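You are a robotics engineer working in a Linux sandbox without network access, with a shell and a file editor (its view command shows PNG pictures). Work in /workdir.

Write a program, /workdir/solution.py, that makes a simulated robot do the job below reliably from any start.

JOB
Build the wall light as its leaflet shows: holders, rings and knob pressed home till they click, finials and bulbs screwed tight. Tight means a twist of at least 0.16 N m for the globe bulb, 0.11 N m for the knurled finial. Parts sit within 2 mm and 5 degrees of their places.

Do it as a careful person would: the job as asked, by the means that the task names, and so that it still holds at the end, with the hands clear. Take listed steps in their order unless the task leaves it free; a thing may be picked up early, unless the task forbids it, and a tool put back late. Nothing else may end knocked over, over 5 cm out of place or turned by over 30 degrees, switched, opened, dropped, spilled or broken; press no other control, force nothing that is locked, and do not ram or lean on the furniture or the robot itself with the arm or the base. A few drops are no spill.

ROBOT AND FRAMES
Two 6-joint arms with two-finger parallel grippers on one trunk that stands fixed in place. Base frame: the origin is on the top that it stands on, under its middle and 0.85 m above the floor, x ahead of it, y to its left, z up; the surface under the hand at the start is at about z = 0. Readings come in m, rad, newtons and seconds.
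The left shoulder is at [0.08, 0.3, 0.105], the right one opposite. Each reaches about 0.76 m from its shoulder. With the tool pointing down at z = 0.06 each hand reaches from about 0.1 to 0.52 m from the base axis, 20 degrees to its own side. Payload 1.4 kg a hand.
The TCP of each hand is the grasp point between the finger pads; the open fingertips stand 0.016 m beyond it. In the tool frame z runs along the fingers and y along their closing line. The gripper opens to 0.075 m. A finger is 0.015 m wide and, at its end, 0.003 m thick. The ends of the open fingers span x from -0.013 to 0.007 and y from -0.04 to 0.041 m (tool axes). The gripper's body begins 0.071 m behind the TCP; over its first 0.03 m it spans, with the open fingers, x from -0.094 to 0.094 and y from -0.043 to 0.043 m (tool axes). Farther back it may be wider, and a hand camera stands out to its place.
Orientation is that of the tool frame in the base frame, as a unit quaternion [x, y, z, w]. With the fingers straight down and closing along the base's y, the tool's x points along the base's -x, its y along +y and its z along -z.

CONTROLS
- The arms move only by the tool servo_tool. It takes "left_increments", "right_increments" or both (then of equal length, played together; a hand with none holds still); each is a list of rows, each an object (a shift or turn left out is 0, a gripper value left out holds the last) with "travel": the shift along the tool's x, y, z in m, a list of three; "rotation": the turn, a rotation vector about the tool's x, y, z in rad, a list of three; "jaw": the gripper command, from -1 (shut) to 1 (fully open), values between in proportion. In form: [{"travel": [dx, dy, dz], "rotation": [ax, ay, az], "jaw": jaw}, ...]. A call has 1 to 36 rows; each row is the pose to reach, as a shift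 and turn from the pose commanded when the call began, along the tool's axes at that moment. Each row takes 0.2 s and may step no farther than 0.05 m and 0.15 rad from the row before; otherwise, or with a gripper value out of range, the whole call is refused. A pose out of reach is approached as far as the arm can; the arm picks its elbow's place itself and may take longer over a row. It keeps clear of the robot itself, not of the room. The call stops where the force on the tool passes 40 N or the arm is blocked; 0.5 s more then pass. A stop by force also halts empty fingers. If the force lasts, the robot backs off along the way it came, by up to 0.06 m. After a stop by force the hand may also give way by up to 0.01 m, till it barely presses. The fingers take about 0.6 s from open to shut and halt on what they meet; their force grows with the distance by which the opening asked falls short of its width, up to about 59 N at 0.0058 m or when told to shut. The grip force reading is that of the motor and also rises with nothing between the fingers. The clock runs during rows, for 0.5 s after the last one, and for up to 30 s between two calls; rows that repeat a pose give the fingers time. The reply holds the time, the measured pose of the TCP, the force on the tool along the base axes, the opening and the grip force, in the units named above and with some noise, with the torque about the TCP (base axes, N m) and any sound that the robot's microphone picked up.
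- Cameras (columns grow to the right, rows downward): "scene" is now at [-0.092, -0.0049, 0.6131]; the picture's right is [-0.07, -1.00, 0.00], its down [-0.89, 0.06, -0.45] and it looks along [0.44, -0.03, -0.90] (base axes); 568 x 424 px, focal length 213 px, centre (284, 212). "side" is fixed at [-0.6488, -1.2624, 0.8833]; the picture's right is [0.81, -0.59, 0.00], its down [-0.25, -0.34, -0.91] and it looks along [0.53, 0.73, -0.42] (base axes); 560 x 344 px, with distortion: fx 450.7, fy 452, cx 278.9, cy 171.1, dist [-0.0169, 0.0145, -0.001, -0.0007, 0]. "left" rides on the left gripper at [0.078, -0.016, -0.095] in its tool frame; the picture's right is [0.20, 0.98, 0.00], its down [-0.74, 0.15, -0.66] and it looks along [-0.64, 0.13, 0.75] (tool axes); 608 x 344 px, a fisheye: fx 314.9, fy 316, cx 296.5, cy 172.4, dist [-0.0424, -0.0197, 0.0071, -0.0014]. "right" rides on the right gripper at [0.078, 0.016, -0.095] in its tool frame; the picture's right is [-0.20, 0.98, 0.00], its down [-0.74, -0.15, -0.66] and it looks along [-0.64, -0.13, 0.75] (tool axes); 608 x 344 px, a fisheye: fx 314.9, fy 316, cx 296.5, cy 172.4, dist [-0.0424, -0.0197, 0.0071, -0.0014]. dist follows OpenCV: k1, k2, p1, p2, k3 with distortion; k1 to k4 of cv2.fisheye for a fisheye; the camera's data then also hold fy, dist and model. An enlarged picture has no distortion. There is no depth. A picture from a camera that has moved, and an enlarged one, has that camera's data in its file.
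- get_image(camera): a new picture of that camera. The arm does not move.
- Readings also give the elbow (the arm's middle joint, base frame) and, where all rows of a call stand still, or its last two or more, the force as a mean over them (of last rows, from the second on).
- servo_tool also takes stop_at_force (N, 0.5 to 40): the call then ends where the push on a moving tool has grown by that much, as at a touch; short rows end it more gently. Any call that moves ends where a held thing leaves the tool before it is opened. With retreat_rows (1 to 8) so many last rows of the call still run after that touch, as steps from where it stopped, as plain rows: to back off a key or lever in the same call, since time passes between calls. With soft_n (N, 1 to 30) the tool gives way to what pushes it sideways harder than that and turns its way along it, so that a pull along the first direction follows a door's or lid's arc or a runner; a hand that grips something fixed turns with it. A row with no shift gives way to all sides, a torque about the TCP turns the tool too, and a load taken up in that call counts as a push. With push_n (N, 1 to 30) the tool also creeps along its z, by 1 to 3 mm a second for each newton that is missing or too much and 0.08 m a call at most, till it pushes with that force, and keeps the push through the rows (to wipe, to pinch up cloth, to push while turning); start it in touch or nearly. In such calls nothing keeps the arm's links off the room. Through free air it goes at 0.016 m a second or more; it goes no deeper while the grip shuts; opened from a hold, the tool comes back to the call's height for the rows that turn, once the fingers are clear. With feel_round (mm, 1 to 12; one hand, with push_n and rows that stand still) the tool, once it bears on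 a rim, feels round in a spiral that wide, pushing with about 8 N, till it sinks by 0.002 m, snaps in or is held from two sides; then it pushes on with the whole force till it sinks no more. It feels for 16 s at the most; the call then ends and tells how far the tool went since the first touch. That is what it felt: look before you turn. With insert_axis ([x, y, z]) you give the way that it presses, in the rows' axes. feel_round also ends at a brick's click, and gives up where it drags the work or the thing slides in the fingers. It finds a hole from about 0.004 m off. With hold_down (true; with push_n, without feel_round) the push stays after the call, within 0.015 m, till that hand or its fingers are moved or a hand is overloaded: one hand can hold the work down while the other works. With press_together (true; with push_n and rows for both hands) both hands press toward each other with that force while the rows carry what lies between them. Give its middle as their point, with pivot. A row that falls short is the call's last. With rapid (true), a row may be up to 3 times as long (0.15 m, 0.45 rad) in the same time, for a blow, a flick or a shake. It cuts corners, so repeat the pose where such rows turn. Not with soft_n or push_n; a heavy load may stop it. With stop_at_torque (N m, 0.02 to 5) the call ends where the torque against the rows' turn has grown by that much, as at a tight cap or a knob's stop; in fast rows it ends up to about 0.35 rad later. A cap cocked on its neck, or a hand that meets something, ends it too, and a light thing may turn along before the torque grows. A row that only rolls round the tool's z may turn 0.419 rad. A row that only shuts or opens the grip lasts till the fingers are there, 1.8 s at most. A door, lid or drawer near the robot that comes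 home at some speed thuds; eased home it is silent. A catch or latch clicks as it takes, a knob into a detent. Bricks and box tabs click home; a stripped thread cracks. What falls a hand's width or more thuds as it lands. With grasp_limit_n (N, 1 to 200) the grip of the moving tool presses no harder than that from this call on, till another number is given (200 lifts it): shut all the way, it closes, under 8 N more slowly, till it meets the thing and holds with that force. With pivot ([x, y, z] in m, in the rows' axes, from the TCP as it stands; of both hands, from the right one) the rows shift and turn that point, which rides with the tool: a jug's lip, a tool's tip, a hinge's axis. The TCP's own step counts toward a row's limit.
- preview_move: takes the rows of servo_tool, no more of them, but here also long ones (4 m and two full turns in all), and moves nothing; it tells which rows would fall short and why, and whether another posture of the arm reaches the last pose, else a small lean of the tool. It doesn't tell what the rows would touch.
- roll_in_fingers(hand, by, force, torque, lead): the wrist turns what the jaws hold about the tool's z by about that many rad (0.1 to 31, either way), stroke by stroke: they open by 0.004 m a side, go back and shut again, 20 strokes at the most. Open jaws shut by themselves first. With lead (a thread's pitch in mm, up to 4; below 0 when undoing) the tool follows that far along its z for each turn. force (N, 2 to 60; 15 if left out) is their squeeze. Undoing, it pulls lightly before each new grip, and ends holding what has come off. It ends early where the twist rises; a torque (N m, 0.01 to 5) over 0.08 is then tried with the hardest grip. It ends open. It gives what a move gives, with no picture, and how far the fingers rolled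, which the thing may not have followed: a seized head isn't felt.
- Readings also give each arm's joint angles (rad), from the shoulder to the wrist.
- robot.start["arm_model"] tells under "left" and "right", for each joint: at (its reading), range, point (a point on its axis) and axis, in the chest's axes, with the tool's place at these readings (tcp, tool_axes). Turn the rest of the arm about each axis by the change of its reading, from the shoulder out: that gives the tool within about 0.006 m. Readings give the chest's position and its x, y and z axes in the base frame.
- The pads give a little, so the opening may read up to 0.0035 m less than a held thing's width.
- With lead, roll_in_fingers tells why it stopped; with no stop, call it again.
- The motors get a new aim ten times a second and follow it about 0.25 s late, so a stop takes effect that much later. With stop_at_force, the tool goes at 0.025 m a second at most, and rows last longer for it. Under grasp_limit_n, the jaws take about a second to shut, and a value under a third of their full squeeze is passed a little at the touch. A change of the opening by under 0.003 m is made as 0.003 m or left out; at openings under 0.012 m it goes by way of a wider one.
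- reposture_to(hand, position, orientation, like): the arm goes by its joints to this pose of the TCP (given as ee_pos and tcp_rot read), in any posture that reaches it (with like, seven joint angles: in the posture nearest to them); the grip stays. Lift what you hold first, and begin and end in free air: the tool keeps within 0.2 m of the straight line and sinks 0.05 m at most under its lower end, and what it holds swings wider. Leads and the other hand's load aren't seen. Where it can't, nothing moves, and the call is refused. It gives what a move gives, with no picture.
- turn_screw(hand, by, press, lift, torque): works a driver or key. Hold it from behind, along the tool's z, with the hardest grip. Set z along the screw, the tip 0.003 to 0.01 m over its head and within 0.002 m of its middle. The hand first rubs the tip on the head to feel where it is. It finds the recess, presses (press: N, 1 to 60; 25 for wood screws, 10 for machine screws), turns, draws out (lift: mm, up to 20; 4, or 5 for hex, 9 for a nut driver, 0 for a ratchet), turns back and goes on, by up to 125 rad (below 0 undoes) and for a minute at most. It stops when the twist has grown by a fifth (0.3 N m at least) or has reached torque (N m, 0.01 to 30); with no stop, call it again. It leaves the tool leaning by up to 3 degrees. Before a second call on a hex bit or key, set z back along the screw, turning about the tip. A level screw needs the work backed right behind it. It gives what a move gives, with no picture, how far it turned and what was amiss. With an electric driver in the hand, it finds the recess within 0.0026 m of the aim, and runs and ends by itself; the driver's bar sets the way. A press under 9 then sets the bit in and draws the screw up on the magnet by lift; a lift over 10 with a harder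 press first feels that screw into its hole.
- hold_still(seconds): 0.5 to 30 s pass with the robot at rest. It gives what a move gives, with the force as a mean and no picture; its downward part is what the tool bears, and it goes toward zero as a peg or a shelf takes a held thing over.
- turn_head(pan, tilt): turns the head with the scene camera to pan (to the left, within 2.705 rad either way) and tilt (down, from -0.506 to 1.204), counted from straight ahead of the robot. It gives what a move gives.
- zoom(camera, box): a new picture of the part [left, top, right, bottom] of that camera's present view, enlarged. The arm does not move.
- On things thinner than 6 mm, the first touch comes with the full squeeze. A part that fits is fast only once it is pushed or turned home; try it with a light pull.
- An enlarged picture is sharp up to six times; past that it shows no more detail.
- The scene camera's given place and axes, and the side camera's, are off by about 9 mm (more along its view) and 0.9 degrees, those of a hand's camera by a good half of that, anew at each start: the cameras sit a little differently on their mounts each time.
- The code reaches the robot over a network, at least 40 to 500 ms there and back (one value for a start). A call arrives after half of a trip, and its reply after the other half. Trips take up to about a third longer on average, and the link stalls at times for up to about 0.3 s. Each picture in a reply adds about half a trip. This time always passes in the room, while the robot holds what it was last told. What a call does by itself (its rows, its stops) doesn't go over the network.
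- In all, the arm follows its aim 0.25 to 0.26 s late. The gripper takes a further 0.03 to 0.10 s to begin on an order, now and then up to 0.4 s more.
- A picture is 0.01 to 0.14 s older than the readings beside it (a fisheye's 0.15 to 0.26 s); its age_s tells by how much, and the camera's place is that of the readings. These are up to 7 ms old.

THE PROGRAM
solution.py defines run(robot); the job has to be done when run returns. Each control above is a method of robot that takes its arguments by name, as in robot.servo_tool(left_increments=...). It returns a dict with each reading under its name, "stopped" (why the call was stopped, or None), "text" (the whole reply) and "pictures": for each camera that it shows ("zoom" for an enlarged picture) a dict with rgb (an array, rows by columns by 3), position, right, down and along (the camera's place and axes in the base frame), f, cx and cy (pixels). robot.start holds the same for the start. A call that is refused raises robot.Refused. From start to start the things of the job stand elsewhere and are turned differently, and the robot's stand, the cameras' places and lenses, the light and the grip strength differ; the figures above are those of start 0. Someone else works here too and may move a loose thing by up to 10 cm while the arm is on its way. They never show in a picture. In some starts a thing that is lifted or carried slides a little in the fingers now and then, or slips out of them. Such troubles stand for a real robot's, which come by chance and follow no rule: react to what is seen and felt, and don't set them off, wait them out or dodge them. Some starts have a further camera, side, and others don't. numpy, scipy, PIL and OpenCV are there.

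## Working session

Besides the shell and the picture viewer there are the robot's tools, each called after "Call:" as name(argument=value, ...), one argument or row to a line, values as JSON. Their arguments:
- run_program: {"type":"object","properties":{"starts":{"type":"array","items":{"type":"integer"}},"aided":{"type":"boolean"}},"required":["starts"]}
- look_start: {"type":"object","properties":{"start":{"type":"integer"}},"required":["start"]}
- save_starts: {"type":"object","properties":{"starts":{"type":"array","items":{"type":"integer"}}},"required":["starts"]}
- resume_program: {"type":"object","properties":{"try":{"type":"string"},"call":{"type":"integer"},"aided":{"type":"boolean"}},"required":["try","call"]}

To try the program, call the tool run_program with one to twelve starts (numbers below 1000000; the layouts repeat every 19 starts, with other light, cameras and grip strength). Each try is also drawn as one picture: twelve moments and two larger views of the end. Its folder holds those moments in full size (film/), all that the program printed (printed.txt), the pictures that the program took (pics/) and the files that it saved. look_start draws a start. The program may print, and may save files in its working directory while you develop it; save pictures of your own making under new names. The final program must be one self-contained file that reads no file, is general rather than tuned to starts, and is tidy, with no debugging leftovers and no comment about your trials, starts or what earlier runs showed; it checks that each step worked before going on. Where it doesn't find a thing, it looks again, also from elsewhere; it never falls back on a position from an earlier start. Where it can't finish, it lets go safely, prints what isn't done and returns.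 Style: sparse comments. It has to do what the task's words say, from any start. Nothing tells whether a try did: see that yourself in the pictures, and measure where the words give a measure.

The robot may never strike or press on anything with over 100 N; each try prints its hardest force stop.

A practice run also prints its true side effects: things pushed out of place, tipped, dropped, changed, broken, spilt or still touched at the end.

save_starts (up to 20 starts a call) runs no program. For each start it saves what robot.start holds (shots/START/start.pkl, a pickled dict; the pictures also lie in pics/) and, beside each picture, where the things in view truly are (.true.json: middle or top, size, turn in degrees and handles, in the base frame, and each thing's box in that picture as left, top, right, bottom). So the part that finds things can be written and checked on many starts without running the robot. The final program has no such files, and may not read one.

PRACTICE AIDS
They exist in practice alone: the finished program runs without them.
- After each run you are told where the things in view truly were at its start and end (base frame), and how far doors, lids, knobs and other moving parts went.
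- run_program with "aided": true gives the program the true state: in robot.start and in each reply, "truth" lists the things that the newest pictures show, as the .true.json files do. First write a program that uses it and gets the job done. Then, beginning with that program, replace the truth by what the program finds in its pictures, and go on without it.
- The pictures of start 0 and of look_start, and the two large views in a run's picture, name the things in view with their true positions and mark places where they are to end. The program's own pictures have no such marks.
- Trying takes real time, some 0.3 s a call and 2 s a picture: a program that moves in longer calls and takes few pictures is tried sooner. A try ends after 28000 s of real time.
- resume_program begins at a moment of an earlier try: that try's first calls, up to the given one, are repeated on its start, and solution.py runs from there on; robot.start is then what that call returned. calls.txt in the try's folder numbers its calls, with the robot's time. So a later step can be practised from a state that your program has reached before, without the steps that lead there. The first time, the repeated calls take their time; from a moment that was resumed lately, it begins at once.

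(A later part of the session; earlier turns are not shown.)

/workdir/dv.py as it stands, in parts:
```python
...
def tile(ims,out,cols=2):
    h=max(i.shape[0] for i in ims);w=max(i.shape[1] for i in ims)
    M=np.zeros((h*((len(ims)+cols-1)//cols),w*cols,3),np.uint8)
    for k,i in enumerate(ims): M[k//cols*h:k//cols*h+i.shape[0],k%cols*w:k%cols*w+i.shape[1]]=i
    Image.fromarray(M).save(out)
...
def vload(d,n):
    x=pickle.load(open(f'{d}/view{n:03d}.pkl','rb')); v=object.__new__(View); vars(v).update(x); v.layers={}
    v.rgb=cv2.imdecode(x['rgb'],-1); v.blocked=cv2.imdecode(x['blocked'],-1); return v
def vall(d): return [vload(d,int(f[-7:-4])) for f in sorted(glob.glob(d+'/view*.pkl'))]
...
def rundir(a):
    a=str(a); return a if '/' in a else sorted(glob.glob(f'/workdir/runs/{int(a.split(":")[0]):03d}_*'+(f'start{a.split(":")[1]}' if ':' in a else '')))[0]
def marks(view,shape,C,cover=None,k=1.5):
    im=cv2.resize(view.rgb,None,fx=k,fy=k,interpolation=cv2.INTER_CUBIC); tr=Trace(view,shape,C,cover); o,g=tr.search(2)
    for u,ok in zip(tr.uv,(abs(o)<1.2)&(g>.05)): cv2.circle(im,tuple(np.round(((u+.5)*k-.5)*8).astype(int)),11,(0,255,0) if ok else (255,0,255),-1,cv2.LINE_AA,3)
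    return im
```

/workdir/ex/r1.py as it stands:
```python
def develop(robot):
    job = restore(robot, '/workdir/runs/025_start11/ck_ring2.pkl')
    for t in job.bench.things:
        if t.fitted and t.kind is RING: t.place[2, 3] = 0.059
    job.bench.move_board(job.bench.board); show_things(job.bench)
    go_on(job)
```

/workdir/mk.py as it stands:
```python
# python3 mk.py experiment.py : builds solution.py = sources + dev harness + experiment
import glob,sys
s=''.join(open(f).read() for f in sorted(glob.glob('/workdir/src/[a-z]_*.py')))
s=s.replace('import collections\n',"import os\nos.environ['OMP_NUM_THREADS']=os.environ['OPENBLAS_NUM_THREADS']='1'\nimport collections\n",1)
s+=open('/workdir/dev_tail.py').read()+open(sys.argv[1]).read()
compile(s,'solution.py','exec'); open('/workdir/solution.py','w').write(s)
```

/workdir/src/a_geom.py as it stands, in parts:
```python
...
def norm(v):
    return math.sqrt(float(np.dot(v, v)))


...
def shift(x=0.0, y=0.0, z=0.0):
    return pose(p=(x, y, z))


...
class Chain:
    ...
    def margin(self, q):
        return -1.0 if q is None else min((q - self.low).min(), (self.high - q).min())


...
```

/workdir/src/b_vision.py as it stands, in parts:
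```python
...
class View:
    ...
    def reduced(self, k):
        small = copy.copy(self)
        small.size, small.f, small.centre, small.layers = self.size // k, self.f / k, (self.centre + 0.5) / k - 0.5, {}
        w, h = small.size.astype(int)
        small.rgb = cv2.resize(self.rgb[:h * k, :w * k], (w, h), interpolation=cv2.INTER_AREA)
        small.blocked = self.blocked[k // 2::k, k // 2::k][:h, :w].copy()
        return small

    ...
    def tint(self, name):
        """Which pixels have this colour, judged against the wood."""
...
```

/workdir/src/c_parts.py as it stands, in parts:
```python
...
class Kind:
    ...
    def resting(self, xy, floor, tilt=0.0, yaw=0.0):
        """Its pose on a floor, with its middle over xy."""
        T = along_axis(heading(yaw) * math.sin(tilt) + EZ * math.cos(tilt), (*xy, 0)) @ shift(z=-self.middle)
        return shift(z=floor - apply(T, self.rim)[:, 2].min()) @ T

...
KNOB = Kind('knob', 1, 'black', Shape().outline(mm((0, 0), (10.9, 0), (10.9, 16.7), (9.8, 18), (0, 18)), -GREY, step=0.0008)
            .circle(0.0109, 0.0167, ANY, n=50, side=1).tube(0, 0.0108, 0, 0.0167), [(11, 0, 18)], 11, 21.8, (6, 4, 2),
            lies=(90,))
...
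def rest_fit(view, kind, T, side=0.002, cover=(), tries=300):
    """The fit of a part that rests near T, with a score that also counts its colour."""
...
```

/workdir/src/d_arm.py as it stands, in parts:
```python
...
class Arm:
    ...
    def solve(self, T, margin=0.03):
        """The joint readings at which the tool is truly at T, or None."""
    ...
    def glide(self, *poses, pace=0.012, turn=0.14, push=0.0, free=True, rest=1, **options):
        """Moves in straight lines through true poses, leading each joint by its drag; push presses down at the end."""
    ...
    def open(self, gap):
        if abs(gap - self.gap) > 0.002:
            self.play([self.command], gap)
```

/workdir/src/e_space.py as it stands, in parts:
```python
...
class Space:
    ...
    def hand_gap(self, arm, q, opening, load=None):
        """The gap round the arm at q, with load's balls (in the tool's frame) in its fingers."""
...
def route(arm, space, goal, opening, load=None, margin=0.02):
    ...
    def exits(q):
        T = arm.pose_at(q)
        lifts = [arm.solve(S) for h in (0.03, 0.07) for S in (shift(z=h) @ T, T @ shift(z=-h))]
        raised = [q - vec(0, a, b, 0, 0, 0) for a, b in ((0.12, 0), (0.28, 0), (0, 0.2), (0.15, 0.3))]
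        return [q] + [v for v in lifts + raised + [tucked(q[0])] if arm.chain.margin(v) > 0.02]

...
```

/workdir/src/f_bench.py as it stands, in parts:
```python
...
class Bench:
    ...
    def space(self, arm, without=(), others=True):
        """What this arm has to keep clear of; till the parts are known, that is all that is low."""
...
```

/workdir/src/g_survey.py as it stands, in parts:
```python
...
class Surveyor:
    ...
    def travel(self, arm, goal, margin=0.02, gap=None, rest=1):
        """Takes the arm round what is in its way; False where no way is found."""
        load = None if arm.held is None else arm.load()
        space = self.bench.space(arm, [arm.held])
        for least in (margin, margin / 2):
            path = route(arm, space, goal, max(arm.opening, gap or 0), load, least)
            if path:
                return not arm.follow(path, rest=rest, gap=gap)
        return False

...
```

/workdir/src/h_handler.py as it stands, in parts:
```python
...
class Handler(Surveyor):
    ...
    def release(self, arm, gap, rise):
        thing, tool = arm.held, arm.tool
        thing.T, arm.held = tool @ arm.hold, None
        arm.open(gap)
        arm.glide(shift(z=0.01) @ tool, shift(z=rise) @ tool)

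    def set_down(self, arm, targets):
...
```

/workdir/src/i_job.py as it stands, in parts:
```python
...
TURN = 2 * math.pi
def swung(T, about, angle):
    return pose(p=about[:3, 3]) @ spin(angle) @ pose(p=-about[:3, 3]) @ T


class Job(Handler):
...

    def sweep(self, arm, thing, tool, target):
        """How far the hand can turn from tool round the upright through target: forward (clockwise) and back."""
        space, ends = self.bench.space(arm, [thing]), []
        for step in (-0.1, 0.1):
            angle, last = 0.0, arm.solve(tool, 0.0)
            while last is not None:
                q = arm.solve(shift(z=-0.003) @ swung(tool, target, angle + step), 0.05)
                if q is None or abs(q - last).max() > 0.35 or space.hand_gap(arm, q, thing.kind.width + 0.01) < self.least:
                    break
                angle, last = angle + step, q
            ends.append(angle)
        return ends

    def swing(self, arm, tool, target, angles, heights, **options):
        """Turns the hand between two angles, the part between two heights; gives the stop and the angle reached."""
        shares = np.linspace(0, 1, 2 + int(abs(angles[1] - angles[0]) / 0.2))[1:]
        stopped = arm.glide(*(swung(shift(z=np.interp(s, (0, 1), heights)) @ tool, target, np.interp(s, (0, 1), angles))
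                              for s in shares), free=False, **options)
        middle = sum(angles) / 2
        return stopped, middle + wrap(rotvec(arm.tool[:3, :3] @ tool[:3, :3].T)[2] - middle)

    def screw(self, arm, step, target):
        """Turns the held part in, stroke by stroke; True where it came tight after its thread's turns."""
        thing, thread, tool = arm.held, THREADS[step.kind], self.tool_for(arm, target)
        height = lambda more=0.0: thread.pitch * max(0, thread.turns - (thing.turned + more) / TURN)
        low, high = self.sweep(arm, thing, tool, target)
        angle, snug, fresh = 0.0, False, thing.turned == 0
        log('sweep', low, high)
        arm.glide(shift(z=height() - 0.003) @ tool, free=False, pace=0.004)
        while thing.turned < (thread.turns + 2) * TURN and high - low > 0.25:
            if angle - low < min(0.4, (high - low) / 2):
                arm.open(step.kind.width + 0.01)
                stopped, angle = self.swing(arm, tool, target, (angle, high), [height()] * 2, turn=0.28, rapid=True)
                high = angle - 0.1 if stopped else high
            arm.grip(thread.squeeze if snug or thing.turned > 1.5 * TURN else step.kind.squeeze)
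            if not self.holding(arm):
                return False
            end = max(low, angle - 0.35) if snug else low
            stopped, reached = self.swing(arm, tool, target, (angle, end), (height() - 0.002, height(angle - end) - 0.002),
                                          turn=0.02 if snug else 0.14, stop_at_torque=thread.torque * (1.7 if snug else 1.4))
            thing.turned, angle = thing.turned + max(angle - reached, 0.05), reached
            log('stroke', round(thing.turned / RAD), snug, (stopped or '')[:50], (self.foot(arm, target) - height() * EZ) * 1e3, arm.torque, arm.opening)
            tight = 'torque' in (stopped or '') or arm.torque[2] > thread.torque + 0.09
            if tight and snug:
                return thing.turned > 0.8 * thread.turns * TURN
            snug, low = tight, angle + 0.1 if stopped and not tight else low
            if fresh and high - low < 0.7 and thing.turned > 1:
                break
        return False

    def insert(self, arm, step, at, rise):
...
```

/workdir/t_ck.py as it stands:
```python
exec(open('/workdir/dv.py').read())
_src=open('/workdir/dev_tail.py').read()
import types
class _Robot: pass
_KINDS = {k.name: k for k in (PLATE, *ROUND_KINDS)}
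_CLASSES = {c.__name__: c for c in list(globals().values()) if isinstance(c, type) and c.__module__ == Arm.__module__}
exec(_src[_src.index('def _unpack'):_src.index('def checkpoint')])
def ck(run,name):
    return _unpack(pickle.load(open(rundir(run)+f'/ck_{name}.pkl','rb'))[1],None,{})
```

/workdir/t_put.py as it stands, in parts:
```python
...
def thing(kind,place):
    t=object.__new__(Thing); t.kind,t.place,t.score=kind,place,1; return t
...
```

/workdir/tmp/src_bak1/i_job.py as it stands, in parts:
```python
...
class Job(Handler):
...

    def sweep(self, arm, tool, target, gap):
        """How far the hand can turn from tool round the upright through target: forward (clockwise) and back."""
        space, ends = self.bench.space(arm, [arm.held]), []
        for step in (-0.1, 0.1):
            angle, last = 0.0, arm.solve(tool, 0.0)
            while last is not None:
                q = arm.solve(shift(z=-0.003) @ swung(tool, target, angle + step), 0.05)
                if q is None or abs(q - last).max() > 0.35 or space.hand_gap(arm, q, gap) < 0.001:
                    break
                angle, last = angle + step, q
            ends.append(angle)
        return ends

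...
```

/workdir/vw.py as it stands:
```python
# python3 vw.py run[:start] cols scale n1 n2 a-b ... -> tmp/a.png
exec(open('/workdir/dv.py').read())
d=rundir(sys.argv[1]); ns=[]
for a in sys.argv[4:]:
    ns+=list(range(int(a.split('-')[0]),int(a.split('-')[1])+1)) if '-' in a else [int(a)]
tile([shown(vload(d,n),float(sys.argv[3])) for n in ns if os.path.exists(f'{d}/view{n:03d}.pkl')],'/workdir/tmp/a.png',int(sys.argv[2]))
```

```bash
cd /workdir && tail -14 runs/029_start11/calls.txt | cut -c1-250; cat > t_x.py <<'EOF'
exec(open('/workdir/t_ck.py').read())
job=ck('25','ring2'); arm=job.arms[1]
print(arm.chain.low,arm.chain.high, arm.x[:6])
for v in vall(rundir('29')):
    if v.cam=='right': print(v.n,v.call,v.q,arm.chain.margin(v.q))
EOF
python3 t_x.py; python3 vw.py 29 3 0.8 500-506
```

```text
702 1293.5 s zoom
703 1293.7 s zoom
704 1295.9 s servo_tool
705 1296.7 s servo_tool
706 1298.8 s servo_tool
707 1300.0 s servo_tool
708 1301.0 s servo_tool
709 1303.9 s servo_tool
710 1305.7 s servo_tool
711 1307.7 s servo_tool
712 1308.7 s servo_tool
713 1310.1 s servo_tool
714 1310.1 s zoom
715 1310.8 s zoom
[-2.5831 -1.5359  0.0349 -1.5359  0.0349 -2.0595] [3.0194 2.0595 3.0543 1.5359 3.1067 2.0595] [-0.0012  0.0096 -0.007  -0.0166 -0.0081  0.0377]
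500 694 [ 0.5236  0.3072  1.5757  0.928   1.5654 -0.035 ] 0.6079274507380792
501 702 [1.2267 0.7834 0.6162 1.4207 1.5688 0.0056] 0.1152139671268424
502 703 [1.2267 0.7834 0.6162 1.4207 1.5688 0.0056] 0.1152139671268424
503 714 [1.2574 0.8646 0.584  1.534  1.8406 1.0092] 0.0018932955113055705
```

View /workdir/tmp/a.png

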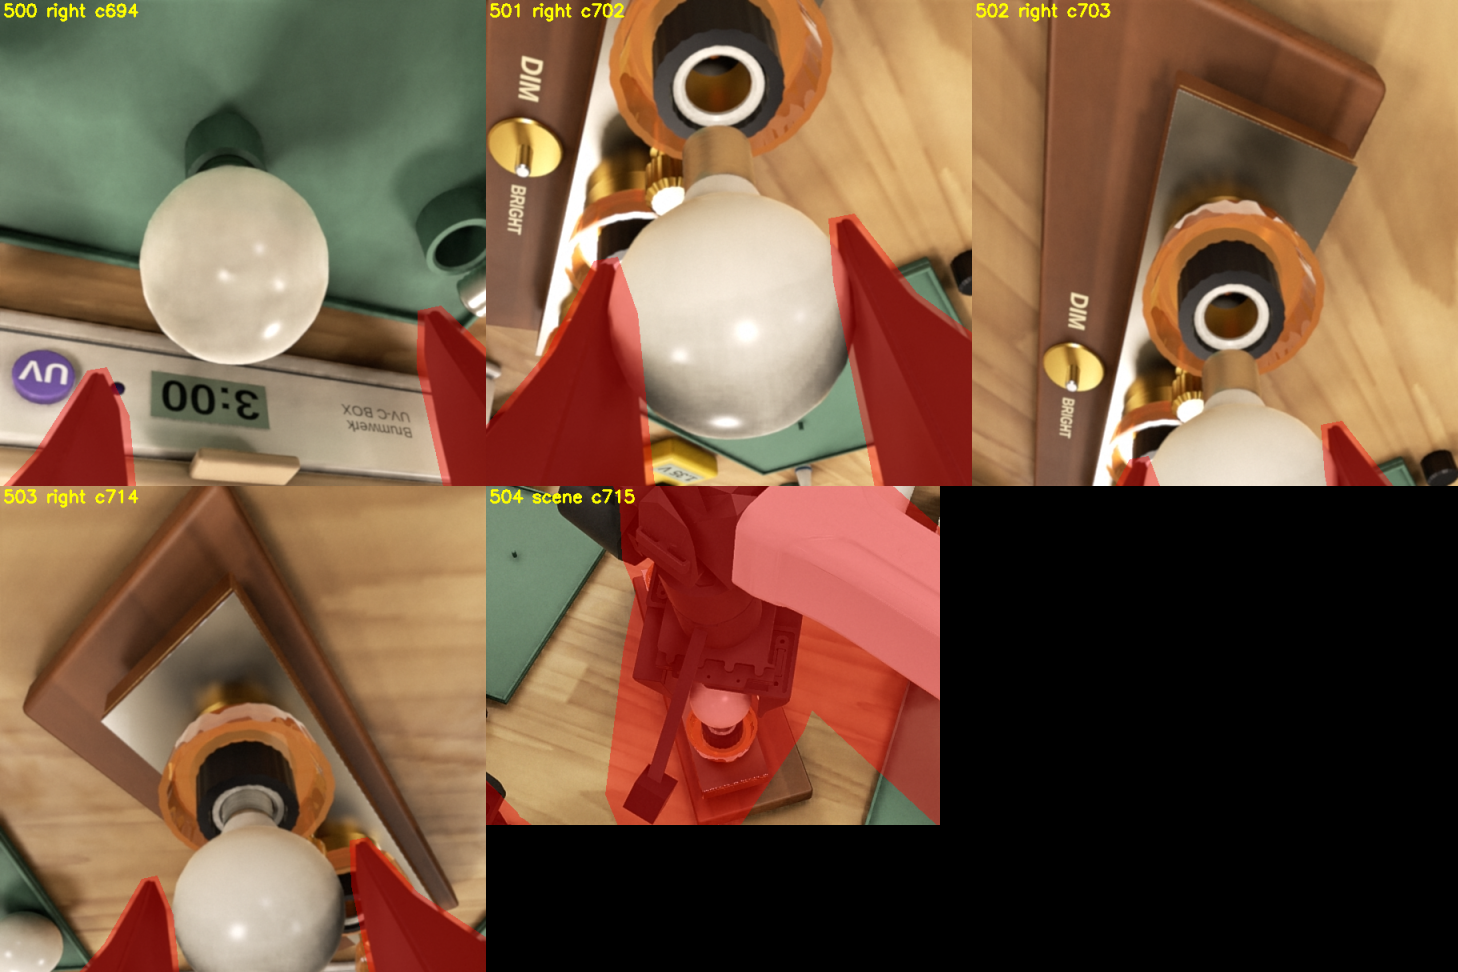

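```bash
cd /workdir && cat > sub.py <<'EOF'
def sub(f,a,b):
    f='/workdir/src/'+{'a':'a_geom','b':'b_vision','c':'c_parts','d':'d_arm','e':'e_space','f':'f_bench','g':'g_survey','h':'h_handler','i':'i_job'}[f]+'.py' if len(f)==1 else f
    s=open(f).read(); assert s.count(a)==1,(f,s.count(a),a); open(f,'w').write(s.replace(a,b))
EOF
python3 - <<'EOF'
exec(open('/workdir/sub.py').read())
sub('e',"""        lifts = [arm.solve(S) for h in (0.03, 0.07) for S in (shift(z=h) @ T, T @ shift(z=-h))]
""","""        lifts = [arm.solve(S, -0.3) for h in (0.03, 0.07) for S in (shift(z=h) @ T, T @ shift(z=-h))]
        lifts = [np.clip(v, arm.chain.low + 0.03, arm.chain.high - 0.03) for v in lifts if v is not None]
""")
sub('g',"for least in (margin, margin / 2):","for least in (margin, margin / 2, 0.003):")
sub('i',"""                q = arm.solve(shift(z=-0.003) @ swung(tool, target, angle + step), 0.05)
                if q is None or abs(q - last).max() > 0.35 or space.hand_gap(arm, q, thing.kind.width + 0.01) < self.least:
                    break
""","""                q, top = (arm.solve(shift(z=z) @ swung(tool, target, angle + step), 0.05) for z in (-0.003, 0.009))
                if q is None or top is None or abs(q - last).max() > 0.35 or space.hand_gap(arm, q, gap) < self.least:
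                    break
""")
sub('i',"def sweep(self, arm, thing, tool, target):","def sweep(self, arm, tool, target, gap):")
sub('i',"space, ends = self.bench.space(arm, [thing]), []","space, ends = self.bench.space(arm, [arm.held]), []")
sub('i',"""        low, high = self.sweep(arm, thing, tool, target)
        angle, snug, fresh = 0.0, False, thing.turned == 0
""","""        gap, angle, snug, fresh, done = step.kind.width + 0.01, 0.0, False, thing.turned == 0, False
        low, high = self.sweep(arm, tool, target, gap)
""")
sub('i',"arm.open(step.kind.width + 0.01)","arm.open(gap)")
sub('i',"""            if tight and snug:
                return thing.turned > 0.8 * thread.turns * TURN
            snug, low = tight, angle + 0.1 if stopped and not tight else low
            if fresh and high - low < 0.7 and thing.turned > 1:
                break
        return False
""","""            done, snug, low = tight and snug, tight, angle + 0.1 if stopped and not tight else low
            if done or (fresh and high - low < 0.7 and thing.turned > 1):
                break
        arm.open(gap)
        self.swing(arm, tool, target, (angle, 0.0), [height()] * 2)
        return done and thing.turned > 0.8 * thread.turns * TURN
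""")
sub('h',"""        arm.glide(shift(z=0.01) @ tool, shift(z=rise) @ tool)
""","""        if arm.glide(shift(z=0.01) @ tool, shift(z=rise) @ tool):
            arm.glide(tool @ shift(z=-rise))
""")
EOF
python3 mk.py ex/r1.py
```

```text
(no output)
```

Call:
resume_program(
  try="025_start11",
  call=690,
)

```text
start 11: the program ran to its end; ended at 1964 s after 346 calls; force stops 0; side effects: none; picture: runs/030_start11/film.png
truly, at the start (base frame, m): light backboard middle [0.283, 0.189, 0.027], turned 37.0 degrees; rosette middle [0.305, 0.405, 0.011], turned -90.0 degrees; amber shade middle [0.238, -0.024, 0.012], turned -90.0 degrees; rosette middle [0.305, 0.483, 0.011], turned -90.0 degrees; amber shade middle [0.243, -0.125, 0.012], turned -5.0 degrees; rosette middle [0.305, 0.561, 0.011], turned -90.0 degrees; amber shade middle [0.238, -0.2, 0.012], turned -90.0 degrees; cover plate middle [0.408, 0.49, 0.013], turned -90.0 degrees; lamp holder middle [0.106, 0.531, 0.013], turned -166.0 degrees; shade ring middle [0.318, -0.024, 0.013], turned -90.0 degrees; globe bulb middle [0.377, -0.002, 0.028], turned -86.0 degrees; lamp holder middle [0.077, 0.599, 0.013], turned -41.0 degrees; shade ring middle [0.311, -0.118, 0.013], turned 96.0 degrees; globe bulb middle [0.396, -0.108, 0.042], turned -90.0 degrees; lamp holder middle [0.235, 0.518, 0.031], turned -90.0 degrees; shade ring middle [0.318, -0.184, 0.013], turned -90.0 degrees
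truly, at the end (base frame, m): light backboard middle [0.284, 0.19, 0.027], turned 37.0 degrees; rosette middle [0.339, 0.248, 0.05], turned -113.0 degrees; amber shade middle [0.212, 0.152, 0.063], turned -24.0 degrees; rosette middle [0.276, 0.2, 0.05], turned -87.0 degrees; amber shade middle [0.276, 0.2, 0.063], turned -43.0 degrees; rosette middle [0.213, 0.151, 0.05], turned 128.0 degrees; amber shade middle [0.34, 0.248, 0.063], turned -24.0 degrees; cover plate middle [0.276, 0.199, 0.036], turned -143.0 degrees; lamp holder middle [0.213, 0.152, 0.048], turned 113.0 degrees; shade ring middle [0.213, 0.152, 0.067], turned -23.0 degrees; globe bulb middle [0.34, 0.248, 0.092], turned 68.0 degrees; lamp holder middle [0.34, 0.248, 0.048], turned 173.0 degrees; shade ring middle [0.276, 0.2, 0.067], turned 133.0 degrees; globe bulb middle [0.213, 0.152, 0.092], turned -46.0 degrees; lamp holder middle [0.276, 0.2, 0.048], turned -159.0 degrees; shade ring middle [0.34, 0.248, 0.067], turned -38.0 degrees
left: []
```

```bash
cd /workdir && tail -n +23 runs/030_start11/log.txt | cut -c1-180
```

```text
 690    0.0   1.1 plan bulb right direct cost 0.49 [381.01 -99.31  56.44] lean 18 0.08 0.064 0.10 0.064 [200.68 157.61  55.  ]
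 694 1280.6   1.4 refind bulb [np.float64(0.89)] [ 1.79 -1.95  0.27] [ 0.04 -0.05  1.  ] True
 698 1285.9   1.4 at part None [-1.02 -0.74 -0.22] [0.8 0.9 1.6]
 701 1289.6   1.5 gripped 0.0464 14.8 [ 0.64  0.66 -1.81]
 704 1294.8   1.6 held bulb 0.46 60 [ -0.04  -0.08  -2.29   6.18 -14.06  -2.04]
 705 1294.8   2.2 board 0.54 403 [ -0.29   1.17   0.34  -0.84   1.42 -10.36]
 708 1299.9   2.2 probe [ 0.48 -0.11 21.62] [ 0.49  1.85 17.24] 17.800000000000004 [1.8 5.3 5.8]
 712 1305.1   2.2 probe [ 0.61  0.29 20.21] [-1.76 -0.33  9.15] 17.800000000000004 [1.7 4.5 1.8]
 712 1305.1   2.2 sweep -0.7999999999999999 0.7999999999999999
 715 1310.0   2.2 stroke 46 False  [-0.81  0.37 -0.05] [0.12 0.03 0.08] 0.0466
 719 1320.1   2.3 stroke 136 False  [-0.48 -0.3   2.29] [-0.37 -0.01  0.11] 0.0464
 723 1330.4   2.3 stroke 227 False  [-0.21 -0.12  1.31] [-0.02 -0.05  0.09] 0.0464
 727 1340.9   2.4 stroke 318 False  [ 0.12 -0.07  2.01] [-0.43 -0.11  0.08] 0.0464
 731 1351.6   2.4 stroke 409 False  [ 0.07 -0.22  2.15] [-0.15 -0.09  0.09] 0.0464
 735 1361.9   2.5 stroke 500 False  [ 0.59 -0.46  0.91] [-0.02 -0.13  0.13] 0.0464
 739 1373.8   2.5 stroke 591 False  [-0.14 -0.17  3.26] [-0.07 -0.1   0.07] 0.0464
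 743 1385.1   2.6 stroke 682 False  [ 0.71 -0.28  2.21] [ 0.08 -0.15  0.07] 0.0464
 747 1396.5   2.6 stroke 772 False  [ 0.28 -0.13  2.87] [-0.3  -0.02  0.1 ] 0.0466
 751 1406.8   2.7 stroke 863 False  [ 0.53 -0.43  2.61] [ 0.08 -0.14  0.1 ] 0.0466
 755 1417.6   2.7 stroke 953 False  [ 0.33 -0.2   2.26] [ 0.06 -0.06  0.08] 0.0466
 759 1428.9   2.8 stroke 1044 False  [-0.09 -0.38  2.44] [-0.14 -0.06  0.11] 0.0466
 763 1436.7   2.8    * servo_tool stopped in row 5 (right hand): the torque grew by the amount asked; the commanded pose is now the measured one ['stopped in row 5 (right hand): th
 764 1437.4   2.8 stroke 1070 False stopped in row 5 (right hand): the torque grew by  [-0.17 -0.85  2.64] [-0.03 -0.02  0.  ] 0.0466
 766 1441.3   2.8    * servo_tool stopped in row 7 (right hand): the torque grew by the amount asked; the commanded pose is now the measured one ['stopped in row 7 (right hand): th
 767 1442.1   2.9 stroke 1073 True stopped in row 7 (right hand): the torque grew by  [-0.28 -0.95  2.6 ] [ 0.07 -0.02  0.  ] 0.0466
 771 1446.8   3.4 board 0.54 316 [-0.79  0.89  0.76  2.03  2.88  1.32]
 771 1446.8   3.5 place 0.88 128 [-0.32 -0.16  0.52  0.66 -4.07  0.  ]
 771 1446.8   3.5 DONE bulb (-0.08, 0.013) 0.000522695791962853
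 771 1446.8   3.5 == checkpoint bulb0 call 771
 771 1446.8   4.6 plan bulb right direct cost 0.97 [ 381.09 -183.09   56.04] lean 30 0.24 0.064 0.21 0.064 [262.15 207.69  55.  ]
 773 1452.6   4.9 refind bulb [np.float64(0.88)] [ 0.58 -0.7   0.95] [ 0.05 -0.02  1.  ] True
 779 1459.2   4.9 at part None [-0.83 -0.14 -0.22] [2.8 1.4 2.3]
 780 1461.3   4.9 gripped 0.0471 14.3 [-1.38 -0.31 -3.22]
 783 1467.9   5.1 held bulb 0.41 56 [ -2.06  -0.14  -2.25   4.96 -43.33  -2.78]
 783 1467.9   5.3 held bulb 0.41 56 [ -2.12  -0.15  -2.5    5.44 -93.28  -3.14]
 784 1467.9   5.8 board 0.47 451 [-0.01 -0.41  1.03  2.36  1.95 -0.83]
 789 1474.5   5.8 probe [-1.03 -2.64 18.22] [ 0.08  0.4  14.  ] 17.800000000000004 [3.2 6.4 2.8]
 789 1474.5   5.8 sweep -0.5 0.5
 792 1479.0   5.8 stroke 28 False  [-0.36  3.07  8.43] [0.04 0.01 0.09] 0.0471
 796 1489.1   5.8 stroke 85 False  [0.34 0.28 4.67] [ 0.07 -0.07  0.08] 0.0471
 800 1498.5   5.8 stroke 141 False  [1.24 0.67 9.03] [-0.12 -0.18  0.08] 0.0462
 804 1507.5   5.9 stroke 198 False  [-0.87 -0.49  1.94] [ 0.03 -0.07  0.11] 0.0471
 808 1516.5   5.9 stroke 254 False  [0.49 0.43 5.91] [-0.08 -0.17  0.08] 0.0462
 812 1526.4   5.9 stroke 310 False  [-0.41  0.18  3.41] [-0.22  0.05  0.14] 0.0471
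 816 1536.4   6.0 stroke 366 False  [1.29 0.86 8.32] [-0.09 -0.05  0.06] 0.0462
 820 1546.4   6.0 stroke 423 False  [0.61 0.32 8.03] [-0.19 -0.11  0.12] 0.0471
 824 1555.7   6.0 stroke 479 False  [0.8  0.87 3.76] [-0.07 -0.15  0.08] 0.0464
 828 1565.5   6.1 stroke 535 False  [ 2.57  1.12 11.17] [-0.23 -0.16  0.11] 0.0471
 832 1576.4   6.1 stroke 591 False  [0.6  0.16 5.68] [-0.14 -0.18  0.1 ] 0.0464
 836 1586.1   6.1 stroke 648 False  [0.63 0.28 8.8 ] [-0.06 -0.15  0.09] 0.0469
 840 1595.8   6.1 stroke 704 False  [0.45 0.32 1.36] [-0.1  -0.21  0.02] 0.0464
 844 1605.8   6.2 stroke 761 False  [ 1.31 -0.18  9.37] [-0.01 -0.15  0.07] 0.0469
 848 1614.4   6.2 stroke 817 False  [1.97 0.42 9.52] [-0.08 -0.24  0.07] 0.0464
 852 1624.9   6.2 stroke 873 False  [3.39 2.06 5.96] [-0.05 -0.29  0.06] 0.0469
 856 1634.4   6.3 stroke 929 False  [ 2.59  1.13 10.9 ] [-0.17 -0.21  0.08] 0.0464
 860 1643.6   6.3 stroke 985 False  [ 2.29  0.29 10.98] [-0.19 -0.21  0.04] 0.0469
 864 1653.9   6.3 stroke 1041 False  [1.   0.42 9.7 ] [-0.16 -0.14  0.11] 0.0464
 868 1662.8   6.4    * servo_tool stopped in row 10 (right hand): the torque grew by the amount asked; the commanded pose is now the measured one ['stopped in row 10 (right hand): 
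 869 1663.7   6.4 stroke 1095 False stopped in row 10 (right hand): the torque grew by [ 1.34  0.8  11.26] [-0.21  0.14  0.01] 0.0469
 873 1670.0   6.4    * servo_tool stopped in row 3 (right hand): the torque grew by the amount asked; the commanded pose is now the measured one ['stopped in row 3 (right hand): th
 874 1670.7   6.4 stroke 1098 True stopped in row 3 (right hand): the torque grew by  [-0.85  1.83  9.78] [ 0.32 -0.27  0.  ] 0.0462
 878 1675.4   6.8 board 0.47 351 [-0.69  0.32  0.88  4.37  2.49  5.18]
 878 1675.4   6.9 place 0.8 134 [-0.29  0.07  0.25 -1.13  1.28  0.  ]
 878 1675.4   6.9 DONE bulb (0.0, 0.013) 0.00025315573453337653
 878 1675.4   6.9 == checkpoint bulb1 call 878
 878 1675.4   7.2 plan bulb left direct cost 1.61 [349.81   8.77  30.06] lean -36 0.56 0.064 0.43 0.064 [325.5  255.67  55.  ]
 882 1690.3   7.6 refind bulb [np.float64(0.87), np.float64(0.86)] [ 1.95 -0.3  -2.18] [-0.98  0.19  0.1 ] True
 884 1694.3   7.8 refind bulb [np.float64(0.88)] [-0.34 -0.75  0.38] [-0.95  0.32  0.06] True
 889 1700.1   7.8 at part None [-0.32  0.39  1.52] [-0.1  0.2  2.3]
 891 1703.1   7.8 gripped 0.0462 15.2 [-0.15  0.1  -0.39]
 894 1710.3   8.0 held bulb 0.65 45 [-1.55 -0.01 -0.28 -0.75 -2.2  -0.54]
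 895 1710.3   8.4 board 0.54 303 [ 0.63 -0.08 -1.45  2.18 -2.44 -0.98]
 898 1715.2   8.4 probe [ 0.05  0.01 20.59] [ 2.66 -2.28 18.34] 17.800000000000004 [-0.5  0.3  3.4]
 901 1719.9   8.4 probe [ 0.96 -0.14 20.56] [ 5.37  0.46 12.93] 17.800000000000004 [-0.5  0.8  1.2]
 901 1719.9   8.4 sweep -0.4 0.4
 904 1723.7   8.4 stroke 22 False  [ 2.63 -3.23  3.22] [-0.08 -0.01  0.01] 0.0462
 908 1732.0   8.5 stroke 67 False  [-2.88 -1.14  0.44] [-0.06  0.1   0.06] 0.0464
 912 1740.8   8.5 stroke 112 False  [-2.8  -0.46  0.82] [0.   0.1  0.05] 0.0464
 916 1748.2   8.5 stroke 157 False  [-2.86 -0.7  -0.08] [-0.03  0.14  0.11] 0.0464
 920 1755.9   8.5 stroke 202 False  [-2.77 -0.76  0.5 ] [-0.03  0.13  0.05] 0.0464
 924 1763.2   8.6 stroke 247 False  [-3.29 -1.56  0.03] [0.   0.02 0.12] 0.0464
 928 1771.2   8.6 stroke 292 False  [-2.72 -0.95  0.94] [0.02 0.14 0.06] 0.0464
 932 1778.9   8.6 stroke 337 False  [-3.   -0.19 -0.44] [-0.08  0.09  0.09] 0.0464
 936 1786.5   8.6 stroke 382 False  [-2.45 -0.18  0.34] [-0.06 -0.03  0.14] 0.0464
 940 1794.2   8.7 stroke 427 False  [-2.76 -0.48  0.07] [0.02 0.   0.09] 0.0464
 944 1801.8   8.7 stroke 473 False  [-2.92 -0.39 -0.49] [-0.03  0.13  0.1 ] 0.0464
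 948 1809.5   8.7 stroke 517 False  [-2.67 -0.97  0.98] [0.   0.07 0.1 ] 0.0466
 952 1816.5   8.8 stroke 562 False  [-2.53  0.01 -0.31] [-0.07  0.15  0.03] 0.0466
 956 1823.7   8.8 stroke 608 False  [-2.85 -1.16  1.41] [-0.13  0.05  0.07] 0.0464
 960 1831.4   8.8 stroke 653 False  [-2.43 -0.71  0.41] [0.03 0.12 0.09] 0.0464
 964 1840.0   8.8 stroke 698 False  [-2.34 -0.22 -0.31] [-0.05  0.13  0.09] 0.0464
 968 1847.1   8.9 stroke 743 False  [-2.47 -0.7   0.38] [-0.07  0.07  0.08] 0.0464
 972 1854.5   8.9 stroke 787 False  [-2.31 -0.57  0.45] [-0.04  0.12  0.03] 0.0464
 976 1862.2   8.9 stroke 832 False  [-2.15 -0.17  0.81] [0.04 0.01 0.05] 0.0464
 980 1870.0   9.0 stroke 878 False  [-2.13 -0.35 -0.56] [-0.09  0.04  0.12] 0.0462
 984 1877.5   9.0 stroke 923 False  [-2.28 -0.68  0.19] [-0.11  0.2   0.07] 0.0464
 988 1885.3   9.0 stroke 968 False  [-1.98  0.31  0.33] [-0.03  0.08  0.05] 0.0464
 992 1892.3   9.1 stroke 1013 False  [-1.84 -0.05  0.9 ] [-0.04  0.13  0.04] 0.0464
 996 1899.2   9.1 stroke 1058 False  [-2.21  0.02 -0.38] [-0.07  0.09  0.09] 0.0464
1000 1906.5   9.1    * servo_tool stopped in row 7 (left hand): the torque grew by the amount asked; the commanded pose is now the measured one ['stopped in row 7 (left hand): the 
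1001 1907.2   9.1 stroke 1093 False stopped in row 7 (left hand): the torque grew by t [-2.33  0.7   1.25] [-0.01  0.13 -0.12] 0.0464
1005 1912.6   9.1    * servo_tool stopped in row 4 (left hand): the torque grew by the amount asked; the commanded pose is now the measured one ['stopped in row 4 (left hand): the 
1006 1913.3   9.1 stroke 1096 True stopped in row 4 (left hand): the torque grew by t [-0.97  0.25  0.08] [-0.01  0.    0.01] 0.0469
1010 1917.8   9.7 board 0.58 336 [-0.15 -0.22 -1.04  2.04 -1.97 -5.73]
1010 1917.8   9.7 place 0.95 101 [0.24 0.04 1.71 0.87 7.48 0.  ]
1010 1917.8   9.7 DONE bulb (0.08, 0.013) 0.0017068057347003687
1010 1917.8   9.7 == checkpoint bulb2 call 1010
1010 1917.8  10.3 plan knob left direct cost 0.08 [161.75 389.21   9.14] lean 0 0.06 0.038 0.02 0.038 [290.29 170.12  22.5 ]
1012 1924.0  10.8 refind knob [np.float64(0.53), np.float64(0.54), np.float64(0.54)] [ 2.4  -0.01 -0.95] [ 0. -0.  1.] True
1016 1929.2  10.8 at part None [-0.42  0.67 -0.4 ] [0.1 1.6 2. ]
1017 1930.7  10.8 gripped 0.0209 28.7 [-0.12 -0.29 -1.11]
1020 1936.4  11.1 held knob 0.26 19 [-0.38 -0.02 -1.16  1.54 14.55  0.01]
1020 1936.4  11.3 held knob 0.29 20 [-0.01  0.07 -1.54 -0.57 17.87 -0.  ]
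1021 1936.4  11.9 board 0.56 314 [ 2.61  0.25  0.53 -1.33 -2.03  1.73]
1024 1942.3  11.9 probe [-0.19  0.07 14.07] [ 0.8  -1.32  0.12] 12.000000000000004 [-0.8 -0.8  1.2]
1026 1944.6  11.9 press 6 [-0.06 -0.7  -1.77] [ 2.4 -0.1  5.5] 0.0209
1027 1946.6  11.9 press 12 [ 0.38 -1.05 -1.97] [-1.1  0.2  7.6] 0.0209
1028 1948.8  11.9 press 18 [ 0.66 -1.11 -2.48] [-0.7 -0.9 11.6] 0.0209
1029 1951.3  11.9 press 24 [ 0.41 -1.57 -2.91] [-0.1  0.8 18.7] 0.0209
1030 1954.1  11.9    * servo_tool None ['heard: snap']
1030 1954.1  11.9 press 29 [ 0.25 -1.36 -3.99] [-1.4  0.1 21.2] 0.0209
1034 1958.5  12.5 board 0.55 309 [-0.88 -0.    0.55 -0.38 -0.96  0.68]
1034 1958.5  12.5 place 0.4 21 [-0.05  0.09  0.98 -0.8   0.7  -0.  ]
1034 1958.5  12.5 DONE knob (0.0, -0.033) 0.0009805989096603775
1034 1958.5  12.5 == checkpoint knob0 call 1034
1035 1964.4  12.6 left: []
1036 1964.4  12.6 end
```

View /workdir/runs/030_start11/film.png

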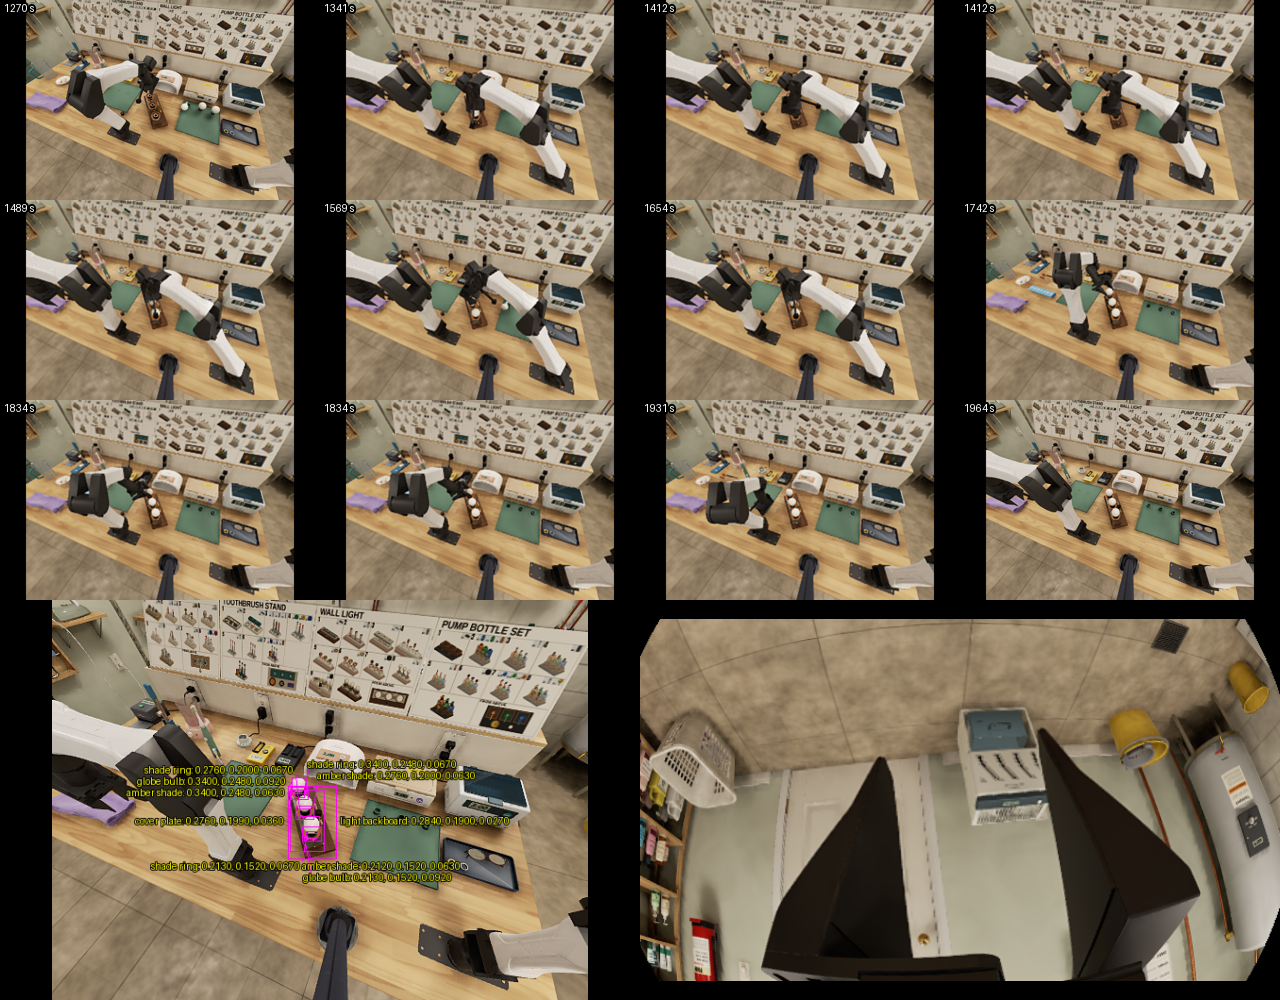

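```bash
cd /workdir; python3 vw.py 30 4 0.65 504-520
```

```text
(no output)
```

View /workdir/tmp/a.png

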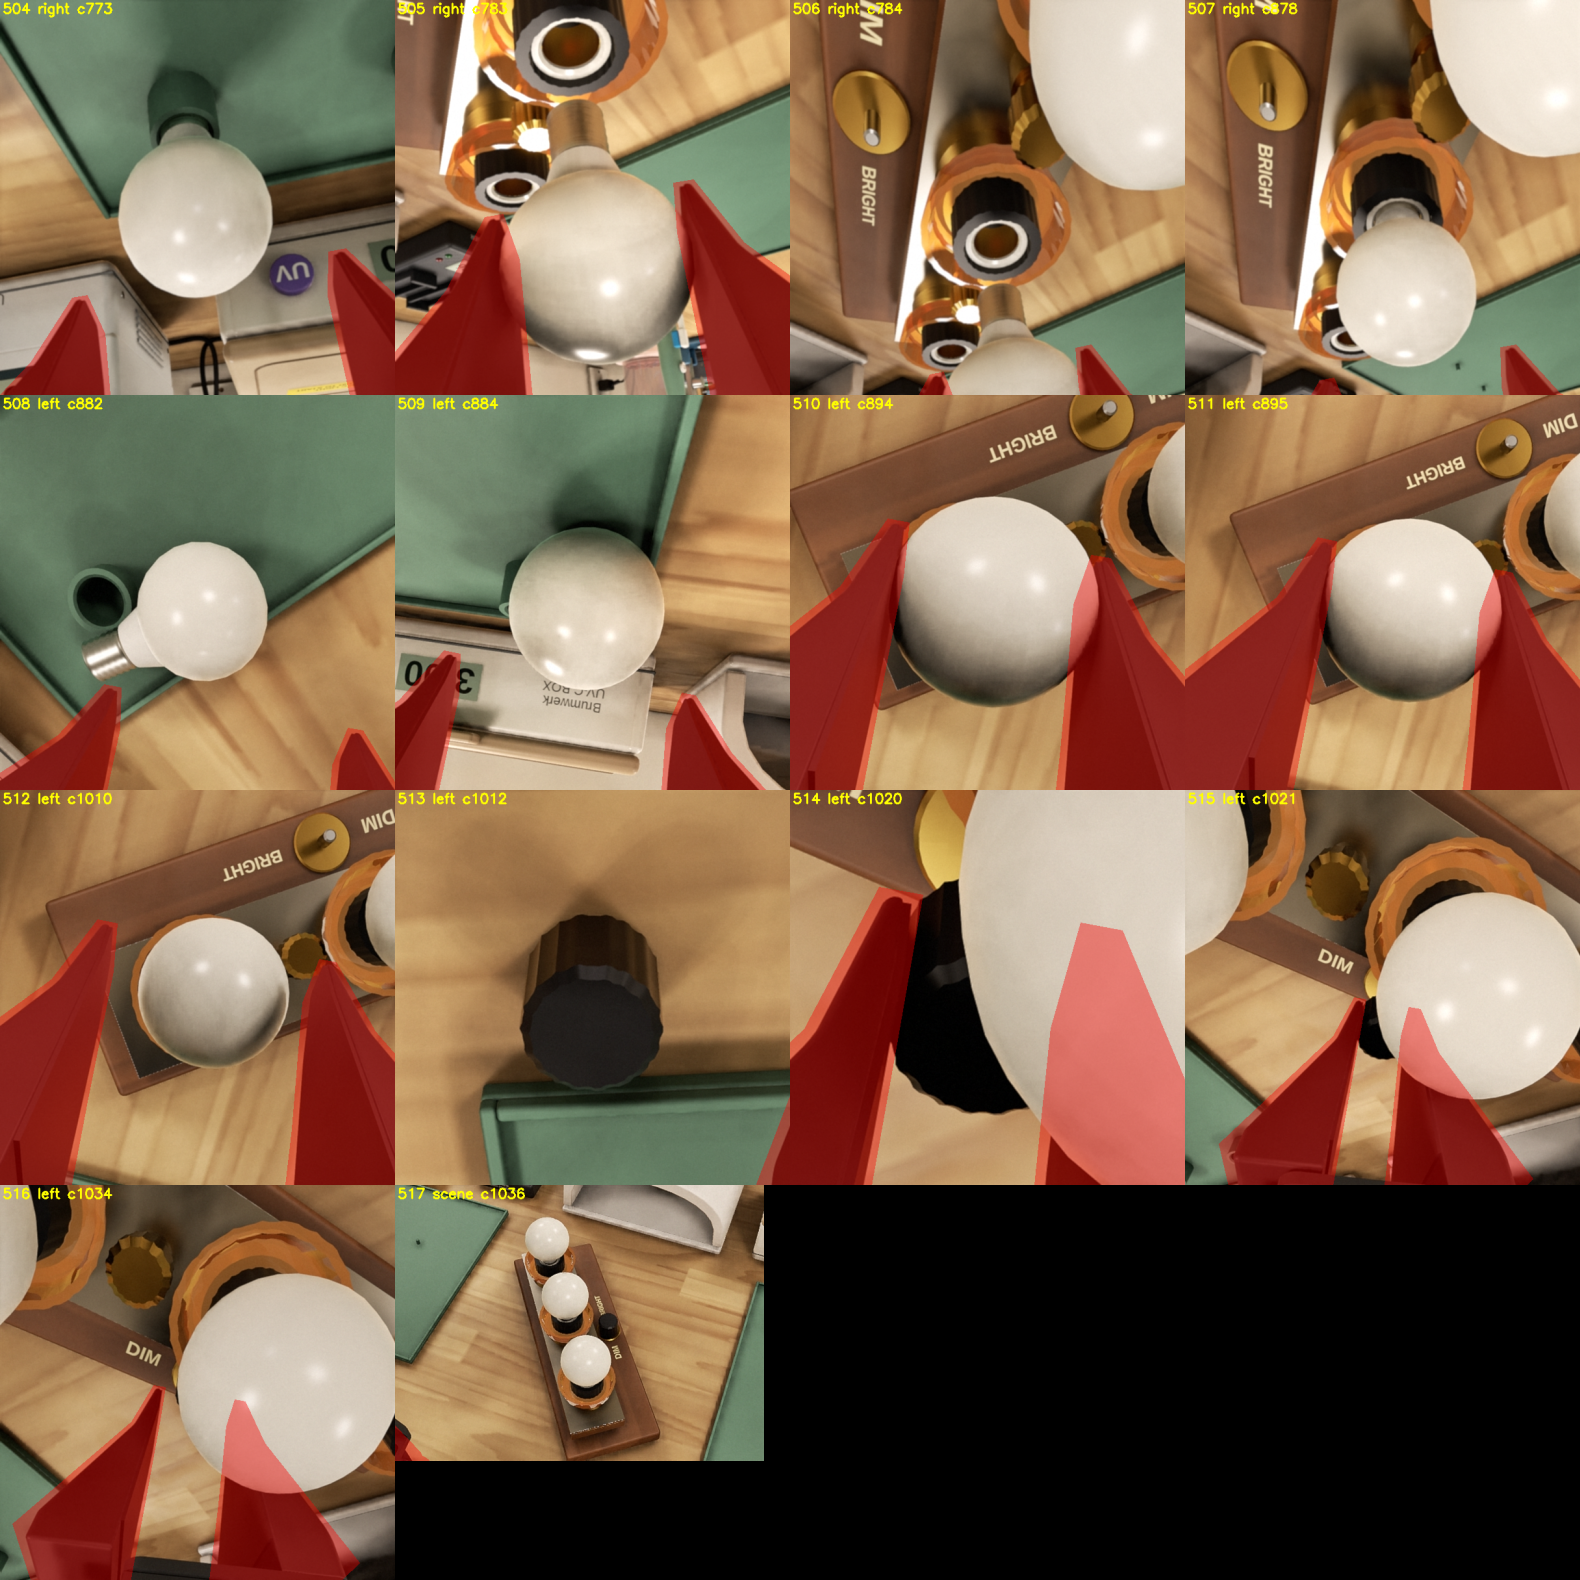

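```bash
cd /workdir && cat > t_x.py <<'EOF'
exec(open('/workdir/t_ck.py').read())
v=vload(rundir('30'),513)
T=KNOB.resting((.164,.389),0)
f=rest_fit(v,KNOB,T,.003,tries=1500); print(f.quality,f.score,v.f/norm(f.C[:3,3]))
ims=[marks(v,KNOB.shape,f.C)]
for k in (2,3):
    w=v.reduced(k); g=rest_fit(w,KNOB,T,.003,tries=1500); print(k,g.quality,g.score,(g.T[:3,3]-f.T[:3,3])*1e3)
m=v.rgb.copy(); m[v.tint('black')]=(255,0,0); ims.append(cv2.resize(m,None,fx=1.5,fy=1.5))
tile(ims,'tmp/a.png')
EOF
python3 t_x.py
```

```text
0.5266666666666666 0.5266666666666666 8934.385789410893
2 0.82 0.82 [-0.2309  0.0103  0.2389]
3 0.9133333333333333 0.9133333333333333 [-0.4037  0.0209  0.45  ]
```

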